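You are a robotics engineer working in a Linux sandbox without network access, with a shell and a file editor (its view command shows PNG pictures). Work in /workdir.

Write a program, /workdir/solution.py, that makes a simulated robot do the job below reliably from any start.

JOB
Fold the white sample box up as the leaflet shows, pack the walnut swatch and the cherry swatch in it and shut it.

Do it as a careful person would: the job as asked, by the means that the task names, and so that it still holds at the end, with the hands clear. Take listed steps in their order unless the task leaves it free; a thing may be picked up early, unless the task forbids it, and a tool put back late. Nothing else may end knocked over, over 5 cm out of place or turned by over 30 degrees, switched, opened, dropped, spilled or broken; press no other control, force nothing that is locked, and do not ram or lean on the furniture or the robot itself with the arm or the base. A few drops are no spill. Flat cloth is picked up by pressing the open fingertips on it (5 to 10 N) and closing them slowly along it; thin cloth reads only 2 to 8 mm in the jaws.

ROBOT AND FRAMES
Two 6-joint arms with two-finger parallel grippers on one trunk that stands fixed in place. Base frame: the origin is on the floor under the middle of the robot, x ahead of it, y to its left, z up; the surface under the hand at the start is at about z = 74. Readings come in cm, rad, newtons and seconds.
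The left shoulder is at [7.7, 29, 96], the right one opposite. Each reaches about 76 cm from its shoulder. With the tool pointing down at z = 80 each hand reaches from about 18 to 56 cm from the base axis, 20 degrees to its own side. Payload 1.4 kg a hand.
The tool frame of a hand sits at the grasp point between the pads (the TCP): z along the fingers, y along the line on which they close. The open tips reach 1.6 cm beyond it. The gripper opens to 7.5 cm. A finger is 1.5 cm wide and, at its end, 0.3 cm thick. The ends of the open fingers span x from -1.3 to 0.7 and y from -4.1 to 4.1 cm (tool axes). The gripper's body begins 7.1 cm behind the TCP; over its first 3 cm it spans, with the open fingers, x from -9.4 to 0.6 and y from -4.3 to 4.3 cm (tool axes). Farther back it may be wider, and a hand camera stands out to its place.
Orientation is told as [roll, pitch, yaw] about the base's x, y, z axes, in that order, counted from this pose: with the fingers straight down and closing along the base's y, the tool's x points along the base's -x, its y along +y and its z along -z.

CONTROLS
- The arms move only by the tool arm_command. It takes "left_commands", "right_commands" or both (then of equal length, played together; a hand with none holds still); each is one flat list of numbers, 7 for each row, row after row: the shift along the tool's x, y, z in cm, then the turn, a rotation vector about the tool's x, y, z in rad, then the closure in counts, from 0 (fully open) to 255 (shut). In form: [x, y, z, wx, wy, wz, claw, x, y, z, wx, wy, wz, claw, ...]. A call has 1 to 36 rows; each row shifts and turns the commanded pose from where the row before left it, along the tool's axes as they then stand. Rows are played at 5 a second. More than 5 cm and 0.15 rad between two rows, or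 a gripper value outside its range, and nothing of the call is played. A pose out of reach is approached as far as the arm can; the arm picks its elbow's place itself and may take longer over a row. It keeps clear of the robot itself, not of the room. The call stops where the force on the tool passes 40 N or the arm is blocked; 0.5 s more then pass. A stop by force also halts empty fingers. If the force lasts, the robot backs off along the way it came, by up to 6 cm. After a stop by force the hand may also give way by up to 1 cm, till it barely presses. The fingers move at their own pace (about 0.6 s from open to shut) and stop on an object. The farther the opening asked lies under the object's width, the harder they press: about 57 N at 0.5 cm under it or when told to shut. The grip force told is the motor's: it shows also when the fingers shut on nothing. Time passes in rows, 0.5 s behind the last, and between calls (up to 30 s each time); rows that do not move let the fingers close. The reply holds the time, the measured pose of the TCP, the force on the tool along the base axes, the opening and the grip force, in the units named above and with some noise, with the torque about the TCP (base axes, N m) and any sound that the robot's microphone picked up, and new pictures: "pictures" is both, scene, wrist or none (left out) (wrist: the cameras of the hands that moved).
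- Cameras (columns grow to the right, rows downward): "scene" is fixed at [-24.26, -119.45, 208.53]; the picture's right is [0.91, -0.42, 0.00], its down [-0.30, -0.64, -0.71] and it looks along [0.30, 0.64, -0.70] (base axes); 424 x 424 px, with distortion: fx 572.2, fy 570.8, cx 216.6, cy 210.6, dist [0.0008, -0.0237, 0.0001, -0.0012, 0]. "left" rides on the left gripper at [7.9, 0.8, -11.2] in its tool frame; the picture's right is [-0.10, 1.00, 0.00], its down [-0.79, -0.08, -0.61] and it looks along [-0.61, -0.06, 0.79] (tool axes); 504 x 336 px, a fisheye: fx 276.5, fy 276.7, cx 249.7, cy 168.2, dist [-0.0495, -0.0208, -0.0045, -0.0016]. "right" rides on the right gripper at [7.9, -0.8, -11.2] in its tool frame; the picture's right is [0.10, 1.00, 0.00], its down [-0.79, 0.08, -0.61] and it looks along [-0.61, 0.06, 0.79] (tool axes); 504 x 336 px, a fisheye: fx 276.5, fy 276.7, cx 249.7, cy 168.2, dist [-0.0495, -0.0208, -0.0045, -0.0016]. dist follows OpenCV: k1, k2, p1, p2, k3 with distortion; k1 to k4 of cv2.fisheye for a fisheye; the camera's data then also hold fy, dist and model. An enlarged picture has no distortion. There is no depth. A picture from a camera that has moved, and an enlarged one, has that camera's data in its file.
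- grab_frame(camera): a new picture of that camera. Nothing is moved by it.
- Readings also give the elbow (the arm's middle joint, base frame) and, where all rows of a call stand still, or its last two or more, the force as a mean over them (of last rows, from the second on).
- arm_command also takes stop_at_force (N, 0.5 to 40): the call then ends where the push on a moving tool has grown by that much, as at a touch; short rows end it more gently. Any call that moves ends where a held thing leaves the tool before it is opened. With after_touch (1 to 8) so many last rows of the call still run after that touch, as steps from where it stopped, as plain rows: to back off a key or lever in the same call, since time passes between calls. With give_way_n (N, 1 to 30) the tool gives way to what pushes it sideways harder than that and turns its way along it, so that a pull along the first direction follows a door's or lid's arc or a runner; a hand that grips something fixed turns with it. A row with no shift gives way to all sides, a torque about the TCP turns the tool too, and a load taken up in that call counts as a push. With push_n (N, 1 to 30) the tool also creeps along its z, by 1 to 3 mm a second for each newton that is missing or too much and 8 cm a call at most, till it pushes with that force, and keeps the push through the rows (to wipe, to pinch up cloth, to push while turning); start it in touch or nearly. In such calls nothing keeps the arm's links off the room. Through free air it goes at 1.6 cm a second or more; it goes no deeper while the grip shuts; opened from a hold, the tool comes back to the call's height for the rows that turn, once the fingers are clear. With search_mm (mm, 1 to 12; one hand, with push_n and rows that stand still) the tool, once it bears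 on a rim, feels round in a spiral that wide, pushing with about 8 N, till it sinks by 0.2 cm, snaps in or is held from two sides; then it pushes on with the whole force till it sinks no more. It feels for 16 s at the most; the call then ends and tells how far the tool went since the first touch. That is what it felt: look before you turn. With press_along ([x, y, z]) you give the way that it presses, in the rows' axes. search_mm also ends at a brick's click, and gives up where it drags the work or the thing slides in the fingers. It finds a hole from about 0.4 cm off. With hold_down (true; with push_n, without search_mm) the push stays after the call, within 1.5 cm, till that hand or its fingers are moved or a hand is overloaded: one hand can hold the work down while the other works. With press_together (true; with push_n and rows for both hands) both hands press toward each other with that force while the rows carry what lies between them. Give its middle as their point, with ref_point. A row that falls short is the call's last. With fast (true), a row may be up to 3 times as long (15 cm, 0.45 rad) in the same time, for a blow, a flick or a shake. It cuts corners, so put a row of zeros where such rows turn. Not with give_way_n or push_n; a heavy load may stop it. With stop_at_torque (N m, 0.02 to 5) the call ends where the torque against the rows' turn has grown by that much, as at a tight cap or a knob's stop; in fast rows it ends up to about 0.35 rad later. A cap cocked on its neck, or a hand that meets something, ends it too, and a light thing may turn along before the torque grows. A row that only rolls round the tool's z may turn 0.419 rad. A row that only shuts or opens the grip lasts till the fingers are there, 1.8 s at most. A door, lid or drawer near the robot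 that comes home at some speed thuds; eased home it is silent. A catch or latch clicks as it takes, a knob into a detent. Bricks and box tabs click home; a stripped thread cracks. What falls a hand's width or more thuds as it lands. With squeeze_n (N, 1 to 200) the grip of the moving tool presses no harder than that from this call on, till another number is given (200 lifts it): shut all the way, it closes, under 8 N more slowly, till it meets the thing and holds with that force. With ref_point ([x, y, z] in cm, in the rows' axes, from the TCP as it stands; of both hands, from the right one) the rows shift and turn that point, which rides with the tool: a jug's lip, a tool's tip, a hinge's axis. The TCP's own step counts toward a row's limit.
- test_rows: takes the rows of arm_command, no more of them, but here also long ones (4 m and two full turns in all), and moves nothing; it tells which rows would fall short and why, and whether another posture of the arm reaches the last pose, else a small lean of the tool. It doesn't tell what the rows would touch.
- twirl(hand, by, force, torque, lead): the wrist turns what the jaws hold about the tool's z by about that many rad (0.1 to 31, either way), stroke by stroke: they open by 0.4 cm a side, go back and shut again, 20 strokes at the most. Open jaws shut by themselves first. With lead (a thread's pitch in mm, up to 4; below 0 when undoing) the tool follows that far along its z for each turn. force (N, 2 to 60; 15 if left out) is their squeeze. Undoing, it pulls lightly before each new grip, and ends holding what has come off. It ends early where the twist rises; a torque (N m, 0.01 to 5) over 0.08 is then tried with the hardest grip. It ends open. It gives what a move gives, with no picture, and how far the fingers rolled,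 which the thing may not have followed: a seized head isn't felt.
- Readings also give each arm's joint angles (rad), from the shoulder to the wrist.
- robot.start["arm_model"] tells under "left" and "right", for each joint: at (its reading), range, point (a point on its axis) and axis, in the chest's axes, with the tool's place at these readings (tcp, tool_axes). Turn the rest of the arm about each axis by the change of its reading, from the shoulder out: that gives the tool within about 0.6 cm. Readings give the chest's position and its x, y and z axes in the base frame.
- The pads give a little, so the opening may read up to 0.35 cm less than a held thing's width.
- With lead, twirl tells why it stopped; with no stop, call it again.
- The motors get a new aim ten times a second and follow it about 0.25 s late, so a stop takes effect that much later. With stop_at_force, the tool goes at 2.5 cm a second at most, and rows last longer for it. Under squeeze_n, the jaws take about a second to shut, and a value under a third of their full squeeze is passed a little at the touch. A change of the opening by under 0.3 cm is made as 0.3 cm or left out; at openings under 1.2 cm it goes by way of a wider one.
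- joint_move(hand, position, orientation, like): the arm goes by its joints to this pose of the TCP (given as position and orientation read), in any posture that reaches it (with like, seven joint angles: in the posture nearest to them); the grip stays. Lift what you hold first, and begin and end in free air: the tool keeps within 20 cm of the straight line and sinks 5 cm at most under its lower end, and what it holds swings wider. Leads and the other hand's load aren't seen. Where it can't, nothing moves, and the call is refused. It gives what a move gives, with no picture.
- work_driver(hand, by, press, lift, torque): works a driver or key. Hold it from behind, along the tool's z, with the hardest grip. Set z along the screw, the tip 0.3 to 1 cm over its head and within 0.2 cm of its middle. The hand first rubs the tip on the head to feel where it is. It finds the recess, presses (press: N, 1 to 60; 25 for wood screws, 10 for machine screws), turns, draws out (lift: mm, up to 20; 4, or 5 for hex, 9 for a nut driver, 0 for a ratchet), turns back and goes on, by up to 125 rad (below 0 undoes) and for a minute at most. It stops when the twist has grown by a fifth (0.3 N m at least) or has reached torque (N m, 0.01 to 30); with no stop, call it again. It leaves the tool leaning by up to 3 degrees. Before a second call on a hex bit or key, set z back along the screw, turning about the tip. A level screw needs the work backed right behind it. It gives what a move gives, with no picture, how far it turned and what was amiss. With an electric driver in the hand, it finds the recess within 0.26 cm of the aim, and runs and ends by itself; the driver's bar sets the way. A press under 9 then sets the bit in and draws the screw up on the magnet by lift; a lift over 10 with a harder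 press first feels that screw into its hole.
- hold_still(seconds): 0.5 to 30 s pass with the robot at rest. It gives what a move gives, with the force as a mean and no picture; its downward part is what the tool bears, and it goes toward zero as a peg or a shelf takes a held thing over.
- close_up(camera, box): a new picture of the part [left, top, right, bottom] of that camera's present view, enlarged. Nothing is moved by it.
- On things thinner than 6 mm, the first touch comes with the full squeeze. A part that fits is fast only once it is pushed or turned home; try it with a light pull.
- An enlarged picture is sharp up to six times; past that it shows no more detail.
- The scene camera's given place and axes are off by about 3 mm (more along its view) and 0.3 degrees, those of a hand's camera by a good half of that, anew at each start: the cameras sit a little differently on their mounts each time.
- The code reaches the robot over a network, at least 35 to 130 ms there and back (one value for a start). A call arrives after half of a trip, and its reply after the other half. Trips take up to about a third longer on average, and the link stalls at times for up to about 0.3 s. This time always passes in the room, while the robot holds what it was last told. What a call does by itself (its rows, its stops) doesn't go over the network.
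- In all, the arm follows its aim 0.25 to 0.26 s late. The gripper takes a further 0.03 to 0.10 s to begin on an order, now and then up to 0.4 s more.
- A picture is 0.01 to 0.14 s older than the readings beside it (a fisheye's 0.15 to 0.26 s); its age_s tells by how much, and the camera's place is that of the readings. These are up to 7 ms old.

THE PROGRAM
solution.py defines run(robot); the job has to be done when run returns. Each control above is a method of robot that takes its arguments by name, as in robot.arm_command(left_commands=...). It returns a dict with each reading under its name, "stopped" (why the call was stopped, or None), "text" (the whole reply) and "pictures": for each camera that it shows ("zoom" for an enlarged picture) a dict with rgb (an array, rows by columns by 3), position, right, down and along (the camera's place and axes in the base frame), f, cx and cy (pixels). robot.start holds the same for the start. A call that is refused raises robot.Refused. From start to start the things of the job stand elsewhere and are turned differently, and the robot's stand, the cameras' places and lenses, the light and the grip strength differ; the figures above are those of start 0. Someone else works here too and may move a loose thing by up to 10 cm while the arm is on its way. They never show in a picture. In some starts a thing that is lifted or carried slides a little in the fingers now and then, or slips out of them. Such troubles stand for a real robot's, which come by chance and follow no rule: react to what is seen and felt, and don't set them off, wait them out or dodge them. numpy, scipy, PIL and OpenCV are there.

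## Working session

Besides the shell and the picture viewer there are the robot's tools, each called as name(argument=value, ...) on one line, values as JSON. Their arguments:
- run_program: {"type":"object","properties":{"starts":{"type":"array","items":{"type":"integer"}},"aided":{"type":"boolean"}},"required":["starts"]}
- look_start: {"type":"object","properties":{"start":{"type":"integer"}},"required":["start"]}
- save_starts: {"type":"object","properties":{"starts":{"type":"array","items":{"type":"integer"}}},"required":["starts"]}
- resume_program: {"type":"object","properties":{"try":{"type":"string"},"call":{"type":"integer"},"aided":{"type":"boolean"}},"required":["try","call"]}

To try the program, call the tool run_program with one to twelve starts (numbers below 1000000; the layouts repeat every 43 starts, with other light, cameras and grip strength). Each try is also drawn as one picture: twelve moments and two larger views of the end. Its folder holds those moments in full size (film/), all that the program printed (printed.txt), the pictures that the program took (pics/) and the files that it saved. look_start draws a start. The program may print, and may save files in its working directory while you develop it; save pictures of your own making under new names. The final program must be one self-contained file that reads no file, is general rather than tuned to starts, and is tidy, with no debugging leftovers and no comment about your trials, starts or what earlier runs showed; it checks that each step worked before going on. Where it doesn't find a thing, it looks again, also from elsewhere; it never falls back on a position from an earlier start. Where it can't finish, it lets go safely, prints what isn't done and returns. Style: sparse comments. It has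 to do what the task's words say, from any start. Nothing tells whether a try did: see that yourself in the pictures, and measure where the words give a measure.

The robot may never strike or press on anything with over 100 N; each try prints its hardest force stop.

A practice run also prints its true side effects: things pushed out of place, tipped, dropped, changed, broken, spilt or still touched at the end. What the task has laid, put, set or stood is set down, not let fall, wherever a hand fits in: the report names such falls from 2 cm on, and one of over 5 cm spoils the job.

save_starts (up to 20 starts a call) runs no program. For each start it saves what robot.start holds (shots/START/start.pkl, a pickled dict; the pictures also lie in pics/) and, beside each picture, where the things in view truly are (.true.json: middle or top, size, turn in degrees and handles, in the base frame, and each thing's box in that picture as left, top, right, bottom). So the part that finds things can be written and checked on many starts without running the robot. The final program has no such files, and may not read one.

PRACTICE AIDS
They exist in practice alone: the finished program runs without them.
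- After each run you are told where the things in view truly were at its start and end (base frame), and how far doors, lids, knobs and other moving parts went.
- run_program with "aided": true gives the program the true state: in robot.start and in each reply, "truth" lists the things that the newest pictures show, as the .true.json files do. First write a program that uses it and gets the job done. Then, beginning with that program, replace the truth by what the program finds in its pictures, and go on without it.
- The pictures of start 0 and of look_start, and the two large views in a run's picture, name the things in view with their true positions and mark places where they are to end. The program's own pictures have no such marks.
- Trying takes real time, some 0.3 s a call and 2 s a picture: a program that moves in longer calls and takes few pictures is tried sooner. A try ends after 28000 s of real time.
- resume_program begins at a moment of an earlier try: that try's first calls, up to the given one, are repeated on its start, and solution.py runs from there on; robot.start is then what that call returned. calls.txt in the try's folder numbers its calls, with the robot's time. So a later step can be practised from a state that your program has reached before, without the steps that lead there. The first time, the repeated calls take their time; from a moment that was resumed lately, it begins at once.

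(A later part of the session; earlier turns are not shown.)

```bash
cd /workdir; cat src/60_strokes.py
```

```text
# Strokes: each gives a list of (step, creases' angles there)

MOMENT = 17.0  # N cm that it takes to bend a long crease
WALL = 4.72
LENGTH = {'side': WALL, 'inner': 4.34, 'tuck': 3.87, 'wing': 3.9}
PRESSING = {True: ((146, 8, 243), (152, 13, 248), (158, 17, 253), (164, 21, 257), (168, 25, 261)),
            False: ((152, 6, 239), (163, 7, 248), (172, 9, 257), (175, 12, 260))}  # angle, force, its direction


class Across:
    """A hand set across a crease of the base, its inner finger towards the base."""
    INNER, OUTER = -1, 1

    def __init__(self, shape, name, along, body, pitch):
        i = NAMES.index(name)
        R, t = shape.R[PARENT[i]], shape.t[PARENT[i]]
        self.origin = R @ (CREASE[i] + along * np.abs(HINGE[i])) + t
        self.out, self.axis, self.up = R @ WAY[i], R @ HINGE[i], R[:, 2]
        yaw = bearing(self.axis * body)
        self.R = down(yaw, pitch, yaw)
        self.spread = np.sign(self.out @ self.R[:, 1]) * V / 2
        self.tip = lowest(self.R)

    def ray(self, degrees):
        return np.cos(rad(degrees)) * self.out + np.sin(rad(degrees)) * self.up

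    def on(self, r, degrees, off=CARD / 2):
        """A point on the outer face of the flap."""
        return self.origin + r * self.ray(degrees) + off * self.ray(degrees - 90)

    def step(self, finger, at, width, roll=0, force=ZERO, torque=ZERO):
        return Step(at, turn(self.axis, roll) @ self.R, self.tip + finger * width * self.spread, width, force, torque)


def nip(shape, name, along, body, pitch):
    """One finger pins the crease while the other grips the flat flap's edge, and the hand rolls."""
    hand, length = Across(shape, name, along, body, pitch), LENGTH[name.split()[-1]]
    at, width = hand.on(-0.6, 0, -CARD), length + 1.5
    steps = [hand.step(hand.INNER, at + height * Z, width, -2.5) for height in (2.5, 0.7, 0)]
    steps.append(hand.step(hand.INNER, at, width, -2.5, -23 * Z, -4 * width * hand.axis))
    for roll in np.linspace(6, 37, 5):
        steps.append(hand.step(hand.INNER, at, length + 0.4, roll, -22 * Z, MOMENT * hand.axis))
    steps += [hand.step(hand.INNER, at, width + 0.3, 30, -8 * Z), hand.step(hand.INNER, at + 0.5 * Z, OPEN, 15),
              hand.step(hand.INNER, at + 4 * Z, OPEN, 0)]
    return [(step, {}) for step in steps]


def sweep(shape, name, limit, along, body, pitch, leans):
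    """The outer finger's pad carries a slightly raised flap up and over, and presses it down."""
    hand, first, kind = Across(shape, name, along, body, pitch), shape.angle(name), name.split()[-1]
    length, moment = LENGTH[kind], MOMENT * (0.88 if kind == 'side' else 0.82)
    depth = np.clip(length * np.sin(rad(first)) - 0.2, 0.6, 1.4)

    def posture(degrees):
        return np.interp(degrees, [30, 80], [5, 3]), -np.interp(degrees, [30, 110], leans)

    def carrying(degrees, load, away=0.0):
        width, roll = posture(degrees)
        if degrees < 90 + roll:
            at, r = hand.on(length, degrees) - depth * hand.ray(90 + roll), length
        else:
            at, r = hand.on(length - 1.3, degrees), length - 1.3
        grip = np.interp(degrees, [25, 65], [4, 0]) * (load > 0)
        force = load * moment / r * hand.ray(degrees + 90) - grip * hand.ray(degrees)
        return hand.step(hand.OUTER, at + away * hand.out, width, roll, force), {name: degrees}

    before, after = carrying(first, 0, 1.2), carrying(min(65, 0.45 * limit), 0, 0.6)
    steps = [(before[0].raised(2.5), before[1]), before, carrying(first, 0, -0.2), carrying(first, 0.2)]
    top = min(limit, 141)
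    steps += [carrying(first + f * (top - first), min(1, 0.4 + 3 * f)) for f in np.linspace(0, 1, 10)[1:]]
    for degrees, press, way in PRESSING[kind == 'side']:
        if degrees <= limit:
            steps.append((hand.step(hand.OUTER, hand.on(length - 1.0, degrees), *posture(degrees), press * hand.ray(way)),
                          {name: degrees}))
    return steps + [carrying(top - 1, 0.3), carrying(top - 36, 0.3), after, (after[0].raised(4), after[1])]


def press(shape, spot, force, width, yaw, lean, towards):
    """The fingertips hold the card down; the directions are counted from the box's u."""
    own = bearing(shape.R[0, :, 0])
    R = down(own + yaw, lean, own + towards)
    return [(Step(shape.at(*spot, CARD), R, lowest(R), width, -force * Z), {})]


def drag(shape, way, angle, spot, force, width, yaw, pitch):
    """The fingertips press on the card and take it along."""
    first, centre = press(shape, spot, force, width, yaw, pitch, yaw)[0][0], shape.t[0]
    steps = [first.moved(*motion(centre, f * way, f * angle))
             for f in np.linspace(0, 1, 2 + int(max(norm(way) / 4, abs(angle) / 10)))]
    return [(first, {})] + [(step._replace(force=step.force + 0.4 * force * unit(step.at - before.at)), None)
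                            for before, step in zip(steps, steps[1:])]


def gaze(shape, target, distance, yaw, lean):
    """The hand's camera looks at a point, past the fingers."""
    return [(Step(target, down(yaw, lean, yaw), np.array([6, 0, distance - 11.2])), {})]


def fold_ear(shape, name, body, lean):
    """One fingertip sweeps an ear round to its side wall. The hand turns so that no slanted flank of the finger
    meets the ear's top edge, which would push the wall over instead. Last it sets the wall upright again."""
    i = NAMES.index(name)
    side, first = NAMES[PARENT[i]], -42 if shape.angle(name) < 10 else min(shape.angle(name), 70) - 25
    way, inwards = shape.R[0] @ WAY[i], -shape.R[0] @ WAY[PARENT[i]]
    origin, sense = shape.at('base', CREASE[PARENT[i], 0], CREASE[i, 1], 1.4), cross(way, inwards)[2]
    slant = WALL * np.cos(rad(min(shape.angle(side), 88)))

    def finger(degrees, off, push=0.0, r=4.3):
        ray, ahead = (np.cos(a) * way + np.sin(a) * inwards for a in rad([degrees, degrees + 90]))
        turned = np.interp(degrees, [-45, 0, 90, 165], [-10, 25, 55, 90] if body > 0 else [0, 40, 45, 0])
        width = np.interp(degrees, [0, 90], [6.5, 3.5])
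        R = down(bearing(body * way) + sense * turned, lean, bearing(-way))
        step = Step(origin + r * ray - off * ahead, R, TIP - sense * body * width / 2 * V, width, push * ahead)
        return step, {name: degrees, side: 86}

    def wall(outside, height, push=0.0):
        R, at = down(bearing(body * way), lean, bearing(-way)), origin - 2 * way - outside * inwards + height * Z
        return Step(at, R, TIP - sense * body * 2.5 * V, 5.0, push * inwards), {name: 90, side: 86}

    before, after = finger(first, slant + 1.6), finger(125, 1.2)
    steps = [finger(first + f * (152 - first), 0.5, 1.7) for f in (0.12, 0.3, 0.53, 0.7, 0.86, 1)]
    steps += [finger(175, 0.5, 2.0, 3.9), finger(150, 0.8), after, (after[0].raised(5), after[1])]
    steps += [wall(2.2, 5), wall(2.2, 2), wall(0.1, 2, 2.0), wall(1.5, 2), wall(1.5, 5.5)]
    return [(before[0].raised(5), before[1]), before, *steps]


def on_inner(shape, along, front, top, inner, inset):
    """A point on the outer face of the inner wall, the way into that face, and the creases' angles."""
    folds = {'front': front, 'top': top, 'inner': inner}
    folded = shape.folded(folds)
    return folded.at('inner', along, -17.88 + inset, 0), folded.axes('inner')[:, 2], folds


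def raise_front(shape, along, body, pitch):
    """The outer pad carries the front flap up, stands it against the ears and bends its top over."""
    hand, lean, width = Across(shape, 'front', along, body, pitch), 25, 4.5
    first = np.array([shape.angle(name) for name in ('front', 'top', 'inner')])
    depth = np.clip((on_inner(shape, along, *first, 0)[0][2] - shape.t[0, 2]) / np.cos(rad(lean)), 0.3, 1.3)

    def carrying(angles, push, grip=0.0, away=0.0):
        at, into, folds = on_inner(shape, along, *angles, np.interp(sum(angles), [65, 65.1, 120], [0, 1.2, 2.5]))
        outwards = hand.ray(sum(angles))
        if sum(angles) < 90 - lean:
            outwards = unit(at - hand.origin)
            at, into = at - depth * hand.ray(90 - lean), cross(hand.axis, outwards)
        return hand.step(hand.OUTER, at + away * hand.out, width, -lean, push * into - grip * outwards), folds

    before, after, bent = carrying(first, 0, away=1.2), carrying((48, 38, first[2]), 0, away=0.6), first[1:] + [7, 11]
    steps = [(before[0].raised(2.5), before[1]), before, carrying(first, 0, away=-0.2)]
    steps += [carrying((first[0] + f * (90 - first[0]), *bent), 2.4, grip)
              for f, grip in ((0.08, 2.5), (0.2, 2), (0.35, 1), (0.55, 1), (0.78, 1), (1, 1))]
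    steps += [carrying((94, top, first[2] + 18), 7.0, -2.0) for top in (25, 50, 72)]
    return steps + [carrying((80, 50, bent[1]), 1.5), carrying((62, 40, first[2]), 0.5), after, (after[0].raised(3), after[1])]


def roll_front(shape, along, body, pitch, limp):
    """The inner finger rolls the flap over the ears and down; the outer one follows and backs the front wall.
    A flap that is limp from an earlier try would curl away: the hand leans far over and presses on the wall's top."""
    hand = Across(shape, 'front', along, body, pitch)
    first = np.array([shape.angle(name) for name in ('front', 'top', 'inner')])

    def rolling(angles, push, off, width=6.0, lean=15, back=0.0):
        at, into, folds = on_inner(shape, along, *angles, 3.3 if limp else np.interp(sum(angles), [110, 183], [2.2, 1.2]))
        return hand.step(hand.INNER, at - off * into, width, -lean, push * into - back * hand.out), folds

    def backing(r, width, lean, press, push=2):
        step = hand.step(hand.OUTER, hand.on(r, 90), width, -lean, -press * Z - push * hand.out)
        return step, {'front': 90, 'top': 90, 'inner': 70}

    if limp:
        touch, folds = rolling(first, 0, 0, 2.0, 45)
        steps = [(touch._replace(at=touch.at + far * hand.out + high * Z), folds) for far, high in ((6, 3), (1.6, 0.5))]
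        steps += [rolling(first + [f * (90 - first[0]), 6 + 10 * f, 4 + 8 * f], 1.5 + 2 * f, 0.1, min(2 + 7 * f, 4.4), 45)
                  for f in (0.1, 0.3, 0.5, 0.7, 0.9)]
        steps += [backing(*way) for way in ((3.4, 2.4, 45, 3, 3), (3.2, 1.8, 45, 7, 3), (3.2, 1.3, 35, 13), (2.8, 1.3, 26, 18),
                                             (2.1, 1.3, 13, 20), (1.4, 1.3, 4, 16), (1.4, 1.3, 0, 6))]
    else:
        steps = [rolling(first, 0, 1.6), rolling((70, *first[1:] + [5, 3]), 1.5, 0.3), rolling((88, 48, 22), 3, 0.2),
                 rolling((94, 60, 29), 5, 0.1, 5.5), rolling((93, 74, 33), 5.5, 0, 4.6, 15, 2),
                 rolling((93, 86, 37), 6, 0, 4.2, 12, 5), rolling((93, 90, 50), 6, 0, 3.6, 8, 7)]
        steps = [(steps[0][0].raised(3), steps[0][1]), *steps]
        steps += [backing(1.4, 3.5, 3, 9), backing(0.2, 3.3, 0, 12), backing(0.3, 3.3, 0, 0)]
    shut = hand.step(0, hand.on(0.75, 90, -0.4), 1.0)
    return steps + [(step, steps[-1][1]) for step in (shut, shut._replace(width=3.5), shut._replace(width=3.5).raised(6))]


def unroll_front(shape, along, body, pitch):
    """The inner finger gets under the end of a curled flap and lays it out flat again."""
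    hand = Across(shape, 'front', along, body, pitch)
    first = min(hand.out @ (shape.at('inner', along, -17.88) - hand.origin) - 1.7, 2)
    return [(hand.step(hand.INNER, hand.origin + far * hand.out + height * Z, OPEN, 0, push * hand.ray(way)),
             {} if far == first else {'front': 0, 'top': 0, 'inner': 0})
            for far, height, push, way in ((first, 9, 0, 0), (first, 3.3, 0, 0), (0.65 * first + 1.6, 3.3, 1.5, 0),
                                           (0.3 * first + 3.1, 3.3, 2.5, 0), (4.5, 3.2, 3, 0), (6.8, 2.7, 4, -25), (8.2, 1.6, 5, -55),
                                           (8.5, 0.2, 9, -90), (8.5, 0.2, 0, 0), (9, 3, 0, 0), (10, 6, 0, 0), (11, 9, 0, 0))]


def lock_front(shape, along, body, pitch):
    """A light pinch works the tabs down into their slots, and a push on the wall's top drives them home."""
    hand = Across(shape, 'front', along, body, pitch)
    pinch = [hand.step(0, hand.on(r, 90, -0.4), width, 0, -push * Z) for r, width, push in
             ((7, 3.5, 0), (1.3, 3.5, 0), (1.3, 1, 0), (1.3, 1, 14), (1.3, 1, 1), (1.3, 3.5, 1), (7, 3.5, 0))]
    drive = [hand.step(0, hand.on(r, 90, -0.6), 0.0, 0, -push * Z)
             for r, push in ((6.5, 0), (5.65, 0), (4.95, 5), (4.95, 12), (4.95, 20), (4.95, 28), (4.95, 0), (8.5, 0))]
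    return [(step, {}) for step in pinch + drive]


def on_lid(shape, lid, back=None):
    """The blank with its lid swung to an angle, the back wall leading, and the creases' angles."""
    back = min(max(lid - 9, lid * 0.6), 90) if back is None else back
    folds = {'back': back, 'lid': lid - back}
    return shape.folded(folds), folds


def lift_lid(shape, wing, body, lean):
    """A light pinch on a wing, which pivots between the pads, lifts the lid off the table."""
    v = shape.R[0, :, 1]

    def carrying(degrees, push=0.0, width=0.0, away=0.0):
        folded, folds = on_lid(shape, degrees)
        R = down(bearing(body * v), np.interp(degrees, [20, 58], [0, lean]), bearing(v))
        at = folded.at(wing, np.sign(CREASE[NAMES.index(wing), 0]) * 11.0, 20.5) - away * R[:, 2]
        return Step(at, R, TIP, width, push * folded.axes('lid')[:, 2]), folds

    steps = [carrying(0, 0, 3.5, 4), carrying(0, 0, 3.5), carrying(0)]
    steps += [carrying(degrees, min(degrees / 25, 1.3)) for degrees in (10, 26, 42, 58)]
    return steps + [carrying(42, 0.5), carrying(26), carrying(26, 0, 3.5), carrying(26, 0, 3.5, 4.5)]


def swing_lid(shape, along, yaw, lean, home):
    """Shut fingers get under the lid's end and swing it up until the back wall stands. On its way home they carry
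    it on till the other hand takes it over, back the box up from behind, and last press the lid down.
    A lid that has been bent before is pushed next to its crease, or its wings would catch on the back ears."""
    v, back, bent = shape.R[0, :, 1], shape.angle('back'), shape.angle('lid') > 28
    first = back + shape.angle('lid')

    def carrying(degrees, push, away=0.0):
        wall = np.interp(degrees, [first, max(first + 1, 148)], [back, 90]) if bent or degrees == first else None
        folded, folds = on_lid(shape, degrees, wall)
        R = down(bearing(v) + yaw, np.interp(degrees - 40 * bent, [50, 110], [lean, 30]), bearing(-v))
        flank = rad(max(degrees, 103 - lean))
        inwards, ahead = -np.cos(flank) * v - np.sin(flank) * Z, np.cos(flank) * Z - np.sin(flank) * v
        deep = np.interp(degrees, [149, 156], [13.7, 7.5]) if bent else np.interp(degrees, [105, 150], [3.3, 7.5])
        at = folded.at('lid', along, 28.2, 0) + deep * inwards - 0.35 * ahead
        return Step(at + away * v, R, TIP, 0.0, push * min(12 / (15.3 - deep), 2.6) * folded.axes('lid')[:, 2]), folds

    before = carrying(first, 0, 3.5)
    steps = [(carrying(first, 0, 5.5)[0].raised(2.5), before[1]), before]
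    if not home:
        steps += [carrying(first + f * (102 - first), min(3 * f, 1.2)) for f in np.linspace(0, 1, 7)]
        after = carrying(36, 0, 4)
        return steps + [carrying(80, 0.5), carrying(55, 0), after, (after[0].raised(5), after[1])]
    steps += [carrying(first + f * (156 - first), min(3 * f, 1.2)) for f in np.linspace(0, 1, 9)]
    last, folds = steps[-1]
    behind = [Step(shape.at('base', along, at, z), last.R, TIP, 0.0)
              for at, z in ((6, 11), (10.5, 8), (9.8, 3.5), (8.5, 3.5), (4.5, 8), (3, 6.3), (3, 5.6))]
    behind.append(behind[-1]._replace(force=-17 * Z - 2.5 * v))
    return steps + [(step, folds) for step in (last.raised(2), *behind[:4])] + [(step, None) for step in behind[4:]]


def tuck_in(shape, along, body, pitch):
    """The outer pad holds the lid down by its tuck, bends the tuck in over the front wall and goes down with it
    behind the wall. It is drawn out when the other hand presses on the lid."""
    hand, u = Across(shape, 'front', along, body, pitch), shape.R[0, :, 0]
    lid, first = shape.angle('lid'), shape.angle('tuck')

    def carrying(lid, tuck, moment=0.0, away=0.0, press=0.0, lean=14):
        folds = {'back': 90, 'lid': lid, 'tuck': tuck}
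        folded = shape.folded(folds)
        at = folded.at('tuck', along, 28.13 + 2.6, 0)
        levers = [cross(u, at - folded.at(name, along, CREASE[NAMES.index(name), 1])) for name in ('lid', 'tuck')]
        force = np.linalg.solve([*levers, u], [11, moment, 0]) - press * Z if moment else ZERO
        return hand.step(hand.OUTER, at - away * folded.axes('tuck')[:, 2], OPEN, -lean, force), folds

    steps = [(hand.step(hand.OUTER, shape.at('base', along, v, z), 0.0, -35), {'back': 45, 'lid': 0})
             for v, z in ((-10.5, 7), (-9.6, 2.2), (-8.7, 2.2), (-14, 7), (-13, 13))]
    steps += [carrying(lid, first, away=3), carrying(lid, first, away=1), carrying(lid + 2, first + 2, 2)]
    steps += [carrying(69, first + 6, 3)]
    steps += [carrying(69 + 2 * f, first + 6 + f * (102 - first), 3 + 11 * f) for f in (0.12, 0.3, 0.5, 0.7, 0.88, 1)]
    steps += [carrying(74.5, 108, 14, lean=17), carrying(79, 109, 14, lean=20), carrying(83, 110, 13, press=1, lean=21)]
    deep, folds = steps[-1]
    out = [deep._replace(at=deep.at + far * hand.ray(65), force=pull * Z) for far, pull in ((0, -1), (1.2, 4), (2.5, 2), (7, 0))]
    return steps + [(step, folds) for step in out]


def press_lid(shape, along, body, pitch):
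    """Shut fingers press the lid down till it lies flush."""
    hand = Across(shape, 'front', along, body, pitch)
    first = min(shape.angle('back') + shape.angle('lid') - 90, 88)

    def top(lid, push=0.0, height=0.0):
        folds = {'back': 90, 'lid': lid}
        return hand.step(0, shape.folded(folds).at('lid', along, 26.3, 0) + height * Z, 0.0, -14, -push * Z), folds

    steps = [top(first, 0, 3), top(first, 0, 0.8)]
    steps += [top(first + f * (90 - first), push) for f, push in ((0.5, 3), (1, 3), (1, 4.5), (1, 6), (1, 8), (1, 10), (1, 12), (1, 15))]
    return steps + [top(90), top(90, 0, 5)]


def grasp(pose, floor, above, opening, body, along, lean, towards):
    """The hand comes down on a swatch, with a finger beside each of its long sides."""
    R = down(pose[2] + body, lean, pose[2] + body + towards)
    at = np.array([*pose[:2], floor + 0.35 + opening / 2 * abs(R[2, 1])]) + along * heading(pose[2] + body)
    return [Step(at + 0.9 * R[:, 2] * [1, 1, 0] + height * Z, R, lowest(R), opening) for height in (above, 2.2, 0)]


def carry(shape, swatch, goal, body, flip, along, lean):
    steps = grasp(swatch.pose, swatch.floor, 6.5, 7.2, body, along, *lean) + grasp(*goal, 5.8, flip, along, *lean)
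    return [(step, {}) for step in steps]
```

```bash
cd /workdir; cat src/00_head.py src/70_hands.py src/78_move.py; grep -n "DEV" src/*.py | cut -c1-170
```

```text
"""Folds the sample box from its flat blank, packs the two swatches and shuts the lid.

Lengths are in cm, forces in N. The box frame has its origin under the middle of the base, u towards
the far side wall, v towards the lid and z up.
"""
import re
from collections import Counter, namedtuple
from contextlib import suppress
from copy import copy, deepcopy
from itertools import product

import cv2
import numpy as np
from scipy.spatial.transform import Rotation

rad, deg, norm = np.radians, np.degrees, np.linalg.norm
U, V, Z = np.eye(3)
HANDS = ('left', 'right')


class Trouble(Exception):
    pass


def skew(a):
    return np.array([[0, -a[2], a[1]], [a[2], 0, -a[0]], [-a[1], a[0], 0]])


def rv(w):
    angle = norm(w)
    K = skew(np.asarray(w) / max(angle, 1e-12))
    return np.eye(3) + np.sin(angle) * K + (1 - np.cos(angle)) * K @ K


def rvec(R):
    return Rotation.from_matrix(R).as_rotvec()


def turn(axis, degrees):
    return rv(rad(degrees) * np.asarray(axis, float))


def cross(a, b):
    return a[..., [1, 2, 0]] * b[..., [2, 0, 1]] - a[..., [2, 0, 1]] * b[..., [1, 2, 0]]


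def dot(a, b):
    return np.sum(a * b, -1)


def unit(a):
    return a / (norm(a, axis=-1, keepdims=True) + 1e-12)


def heading(degrees):
    return np.array([np.cos(rad(degrees)), np.sin(rad(degrees)), 0])


def bearing(a):
    return deg(np.arctan2(a[1], a[0]))


def down(yaw=0, lean=0, towards=0):
    """Tool pointing down with its body towards yaw, then leant so that the fingers point towards a heading."""
    return turn(heading(towards - 90), lean) @ turn(Z, yaw) @ np.diag([-1.0, 1.0, -1.0])


# Carrying strokes out

class Hands(Planner):

    def go(self, arm, steps, **options):
        self.move({arm: arm.path(steps)}, touch=any(step.force.any() for step in steps), **options)

    def go_shut(self, arm, steps, **options):
        """The fingers squeeze what they hold, whatever the steps' openings."""
        self.go(arm, [step._replace(width=0.0) for step in steps], **options)

    def near(self, arm, step, within=0.2):
        """Go to a step close by in free air, and learn how the arm sags there."""
        for _ in range(4):
            self.go(arm, [step], wait=1)
            arm.sag += np.clip(arm.solve(step)[0] - arm.q, -0.02, 0.02)
            self.trace(arm, step, step.at - arm.where(step.point))  # DEV
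            if norm(arm.where(step.point) - step.at) < within:
                break

    def reach(self, arm, step, wait=1):
        """Bring a hand to a step through free air; the other hand makes way if it has to."""
        q, other = arm.solve(step)[0], self.other(arm)
        way = np.linspace(arm.q, q, 8)
        if not other.holding and ball_gap(arm.balls(way, step.width), self.other_balls(arm)).min() < 2:
            self.park(other)
        self.travel(arm, q, None if len(arm.load) else step.width, wait)

    def park(self, arm):
        q = arm.ik(np.array([29, 42 * arm.side, 91.0]), down(0))
        if norm(q - arm.q) > 0.1:
            self.travel(arm, q, wait=0)

    def let_go(self, *arms):
        paths = {}
        for arm in arms:
            if arm.holding:
                step, arm.holding = arm.holding._replace(at=arm.where(arm.holding.point)), None
                paths[arm] = [(arm.solve(step.raised(height))[0], None) for height in (0, 0, 2.5)]
        if paths:
            self.play(paths, pace=3)

    def withdraw(self):
        """Let go of everything where it is, setting a carried thing down first, and lift both hands."""
        for arm in sorted(self.arms.values(), key=lambda arm: -arm.where()[2]):
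            here = Step(arm.where(), arm.fk(arm.q)[1], TIP, min(arm.width + 1, OPEN))
            if len(arm.load) and arm.width > 1:
                here = here._replace(at=np.array([*here.at[:2], self.table + 0.3]))
                self.play({arm: [(arm.solve(here)[0], None)]}, pace=1.5, wait=1)
                here = here._replace(at=arm.where())
            arm.holding, arm.load = None, arm.load[:0]
            self.play({arm: [(arm.solve(here)[0], None), (arm.solve(here)[0], here.width)]}, wait=2, squeeze_n=200)
            if here.at[2] < self.table + 9:
                self.play({arm: [(arm.solve(here.raised(self.table + 10 - here.at[2]))[0], None)]}, pace=2, wait=1)
            self.resume(arm)

    def follow(self, strokes, gain=0.7, pace=2.5, tries=1):
        """Take steps one by one, adding to their loads what the last ones turned out to lack.
        With more tries, a step is repeated till the card has given way."""
        extra = {arm: 0 for arm in strokes}
        for steps in zip(*strokes.values()):
            for _ in range(tries):
                self.move({arm: arm.path([step], extra[arm]) for arm, step in zip(strokes, steps)}, pace=pace, touch=True)
                short = []
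                for arm, step in zip(strokes, steps):
                    lag = step.at - arm.where(step.point)
                    self.trace(arm, step, lag)  # DEV
                    short.append(lag @ unit(step.force))
                    if step.force[2] < -6 and lag[2] < 0.5:
                        step = step._replace(at=step.at - lag[2] * Z)
                    extra[arm] = 0.7 * extra[arm] + gain * (arm.solve(step)[0] - arm.q)
                    strain = norm(arm.fk(arm.q + extra[arm])[0] - arm.fk(arm.q)[0])
                    extra[arm] *= 4 / max(strain, 4)
                if short[0] < 0.45:
                    break
            if short[0] > 2.2:
                raise Trouble('the card does not give way')


# Moving the box and the swatches

class Mover(Eyes):

    def hold(self, arm, step):
        self.reach(arm, step.raised(2.5), wait=2)
        self.confirm(arm)
        self.press(arm, step)

    def press(self, arm, step):
        self.near(arm, step.raised(0.7), 0.4)
        arm.holding = step
        self.go(arm, [step.raised(0), step], pace=2)

    def draggers(self, way, angle):
        """For each hand that is needed, the steps that shift the box, and turn it if two hands can."""
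        shape = self.box.shape()
        spots = [(name, u, v) for name, v in (('base', -4), ('base', 0), ('base', 4), ('front', -10.5), ('inner', -15.5),
                                              ('lid', 16), ('lid', 23)) for u in (-5, 0, 5) if name in shape.flat()]

        def ways(share, turned, force, width):
            task = Task(shape, drag, product([share * way], [turned], spots, [force], [width], range(-120, 121, 30),
                                             (-14, 0, 14, 28, 40)))
            for arm in self.arms.values():
                good, merit, balls = self.rate(arm, task)
                merit = np.where(merit > 0.2, merit - 0.3 * (1 + task.steps.R[good, 0, 2, 2]), -1)
                yield [(merit[i], arm, task.way(shape, task.options[good[i]]), balls[1, i])
                       for i in np.argsort(-merit)[:150] if merit[i] > 0]

        for share in () if settled(ZERO, angle) else (1, 0.6, 0.3):
            left, right = ways(share, share * angle, 8, 0.0)
            pairs = [(min(a[0], b[0], 1) + min(span, 30) / 20, a, b) for a, b in product(left, right)
                     if (span := norm(a[2][0].at - b[2][0].at)) > 16]
            for _, a, b in sorted(pairs, key=lambda pair: -pair[0])[:600]:
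                if min(map(ball_gap, a[3], b[3])) > 1.5:
                    return {a[1]: a[2], b[1]: b[2]}
        for share in (1, 0.6, 0.3):
            singles = sum(ways(share, 0, 9, 5.0), [])
            if singles:
                _, arm, steps, _ = max(singles, key=lambda way: way[0] - 0.03 * norm(way[2][0].at - shape.at('base', 0, 5)))
                return {arm: steps}
        raise Trouble('the box is out of reach')

    def slide(self, way, angle):
        """Drag the box; returns a hand that is above it."""
        strokes, centre = self.draggers(way, angle), self.box.shape().t[0]
        for arm, steps in strokes.items():
            if len(strokes) == 1:
                self.park(self.other(arm))
            self.hold(arm, steps[0])
        try:
            self.follow({arm: steps[1:] for arm, steps in strokes.items()}, pace=1)
        finally:
            before = np.array([steps[0].at for steps in strokes.values()])
            after = np.array([arm.where(steps[0].point) for arm, steps in strokes.items()])
            angle = (bearing(after[-1] - after[0]) - bearing(before[-1] - before[0]) + 180) % 360 - 180
            way = after.mean(0) + turn(Z, angle) @ (centre - before.mean(0)) - centre
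            self.box.x[[0, 1, 5]] += 0.85 * np.array([*way[:2], rad(angle)])
            self.box.may_have_moved(0.5 + 0.07 * norm(way), 3)
        for arm, steps in strokes.items():
            arm.holding = steps[-1]
        self.let_go(*strokes)
        return arm

    def relocate(self, course):
        for goal in [self.box.pose + move for move in course]:
            self.trace_move(goal)  # DEV
            left = [np.inf, np.inf]
            for _ in range(8):
                x, y, angle = goal - self.box.pose
                left.append(norm([x, y, angle / 3]))
                if settled([x, y], angle) or left[-1] > left[-3] - 0.5:
                    break
                self.locate(self.slide(np.array([x, y, 0]), angle))

    def vacant(self, pose, swatch):
        """Room that a swatch would have on the table."""
        balls = with_radii(swatch_border(pose, self.table), 0)
        return min(self.inland(balls).min(), self.box.shape().gap(balls),
                   *(block_gap(balls, *block) for thing, block in self.things.items() if thing is not swatch))

    def nudge(self, swatch):
        """Drag a swatch that cannot be gripped where it lies to where it can."""
        top = Shape(np.eye(3), np.array([*swatch.pose[:2], swatch.floor + SWATCH[2] - CARD]), np.zeros(len(NAMES)))
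        least = min(self.vacant(swatch.pose, swatch) - 0.2, 1.5)
        ways = [7 * heading(degrees) for degrees in range(0, 360, 20)]
        ways = [way for way in ways if all(self.vacant(swatch.pose + f * way, swatch) > least for f in (0.5, 1))]
        task = Task(top, drag, product(ways or [ZERO], [0], [('base', 0, 0)], [7], [2.0], range(-90, 91, 30), (*PITCHES, 40)),
                    liking=lambda way, *rest: -norm((swatch.pose + way)[:2] - [40, -25]) / 3)
        plan = self.plan(task)
        if not ways or plan.merit < BARE:
            raise Trouble('a swatch is out of reach')
        steps = task.way(top, plan.option)
        self.reach(plan.arm, steps[0].raised(2.5))
        self.press(plan.arm, steps[0])
        self.follow({plan.arm: steps[1:]}, pace=1)
        self.let_go(plan.arm)
        return steps[-1].at[:2]

    def carry(self, swatch, goals, least):
        """Carry a swatch to the best of the goals (pose, floor, height of the approach); returns where it went."""
        shape = self.box.shape()
        task = carrying(shape, swatch, goals)
        merit, arm, option, _ = self.plan(task)
        if merit < least:
            return self.nudge(swatch)
        self.park(self.other(arm))
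        self.reach(arm, task.way(shape, option)[0], wait=2)
        self.look(arm)
        seen = self.spot(self.view, swatch.pose, 4, swatch.floor)
        turned = seen and (seen.pose[2] - swatch.pose[2] + 90) % 180 - 90
        if not seen or norm(seen.pose[:2] - swatch.pose[:2]) > 2.5 or abs(turned) > 12:
            return swatch.pose[:2]
        seen.pose[2] = swatch.pose[2] + turned
        _, over, pick, above, close, put = task.way(shape, (seen, *option[1:]))
        self.near(arm, over)
        self.go(arm, [pick, pick._replace(force=-3 * Z)], pace=2, wait=1)
        self.grip(arm, 0, wait=0, squeeze_n=30)
        if abs(arm.width - SWATCH[1] + 0.15) > 0.45:
            raise Trouble('a swatch was missed')
        middles = seen.block[0] + np.multiply.outer([-4.6, -2.3, 0, 2.3, 4.6], heading(seen.pose[2]))
        arm.load = with_radii((middles - pick.tcp) @ pick.R, SWATCH[2] / 2)
        self.go_shut(arm, [over], pace=2)
        self.reach(arm, above)
        self.near(arm, close._replace(width=0.0))
        self.go_shut(arm, [put, put._replace(force=-4 * Z)], pace=2, wait=1)
        arm.load = arm.load[:0]
        self.go(arm, [put, put], wait=1, squeeze_n=200)
        self.go(arm, [put.raised(7)], pace=3, wait=2)
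        self.look(arm)
        pose, floor, _ = option[1]
        if seen := self.spot(self.view, pose, 3, floor):
            self.note(seen)
        return pose[:2]

    def deliver(self, goals):
        """Carry the swatches, walnut first, as long as goals(swatch) names places for one."""
        for attempt in range(12):
            left = [swatch for swatch in self.swatches if goals(swatch)]
            if not left:
                return
            swatch = min(left, key=lambda swatch: swatch.shade)
            places, place = goals(swatch), swatch.pose[:2]
            self.forget(swatch)
            try:
                place = self.carry(swatch, places, max(FAIR - 0.07 * attempt, BARE))
            except (Trouble, self.robot.Refused) as trouble:
                self.trace_trouble(trouble)  # DEV
                place = next((arm.where()[:2] for arm in self.arms.values() if len(arm.load)), place)
                self.withdraw()
            self.find_swatches(first=[place])
        raise Trouble('a swatch could not be carried')

    def clear(self, verge):
        """Set the swatches aside to the right, out of the box's way, unless they lie beyond y = verge."""
        def aside(swatch):
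            edge = swatch_border(swatch.pose, 0)[:, 1].max()
            poses = [np.array([x, y, 0]) for x, y in product(range(30, 55, 2), (-41, -37, -34, -31, -28, -22, -14))
                     if verge - 12 <= y < edge - 6 and edge > verge and swatch not in self.contents]
            poses = sorted((pose for pose in poses if self.vacant(pose, swatch) > 1.8),
                           key=lambda pose: pose[1] + abs(pose[0] - 50) / 3)
            return [(pose, self.table, 3.5) for pose in poses[:3] + poses[3::len(poses) // 3 + 1]]
        self.deliver(aside)

    def packed(self, swatch):
        shape = self.box.shape()
        u, v, _ = ((swatch_border(swatch.pose, 0) - shape.t[0]) @ shape.R[0]).T
        return np.abs(u).max() < 9 and -6.8 < v.min() and v.max() < 8.4

    def inside(self, swatch):
        """The free places in the box for a swatch that is not packed."""
        shape, (other,) = self.box.shape(), (other for other in self.swatches if other is not swatch)
        taken = (other.pose[:2] - shape.t[0, :2]) @ shape.R[0, :2, 0]
        places = -np.sign(taken) * np.array([3.9, 4.3, 3.5]) if self.packed(other) else (3.9, -3.9)
        poses = [np.array([*shape.at('base', u, 1.0)[:2], self.box.pose[2] + 90]) for u in places]
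        return [] if self.packed(swatch) else [(pose, self.table + CARD, 7) for pose in poses]

    def pack(self):
        self.review()
        self.deliver(self.inside)
        self.contents = {swatch: (swatch.pose - self.box.pose) @ turn(Z, self.box.pose[2]) for swatch in self.swatches}


src/70_hands.py:17:            self.trace(arm, step, step.at - arm.where(step.point))  # DEV
src/70_hands.py:67:                    self.trace(arm, step, lag)  # DEV
src/75_eyes.py:50:        self.trace_look(self.view, box, [folds])  # DEV
src/75_eyes.py:164:            self.trace_inspect(views, fits, scores, names)  # DEV
src/75_eyes.py:202:        self.trace_survey(views, pose, merit)  # DEV
src/75_eyes.py:216:        self.trace_spot(view, pose, merit)  # DEV
src/78_move.py:67:            self.trace_move(goal)  # DEV
src/78_move.py:148:                self.trace_trouble(trouble)  # DEV
src/80_job.py:40:                    self.trace_plan(name, do, plan)  # DEV
src/80_job.py:49:                self.trace_trouble(trouble)  # DEV
src/80_job.py:55:            self.trace_done()  # DEV
src/80_job.py:135:            self.trace(arm, step, step.at - arm.where(step.point))  # DEV
src/80_job.py:193:            self.trace(arm, step, step.at - arm.where(step.point))  # DEV
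```

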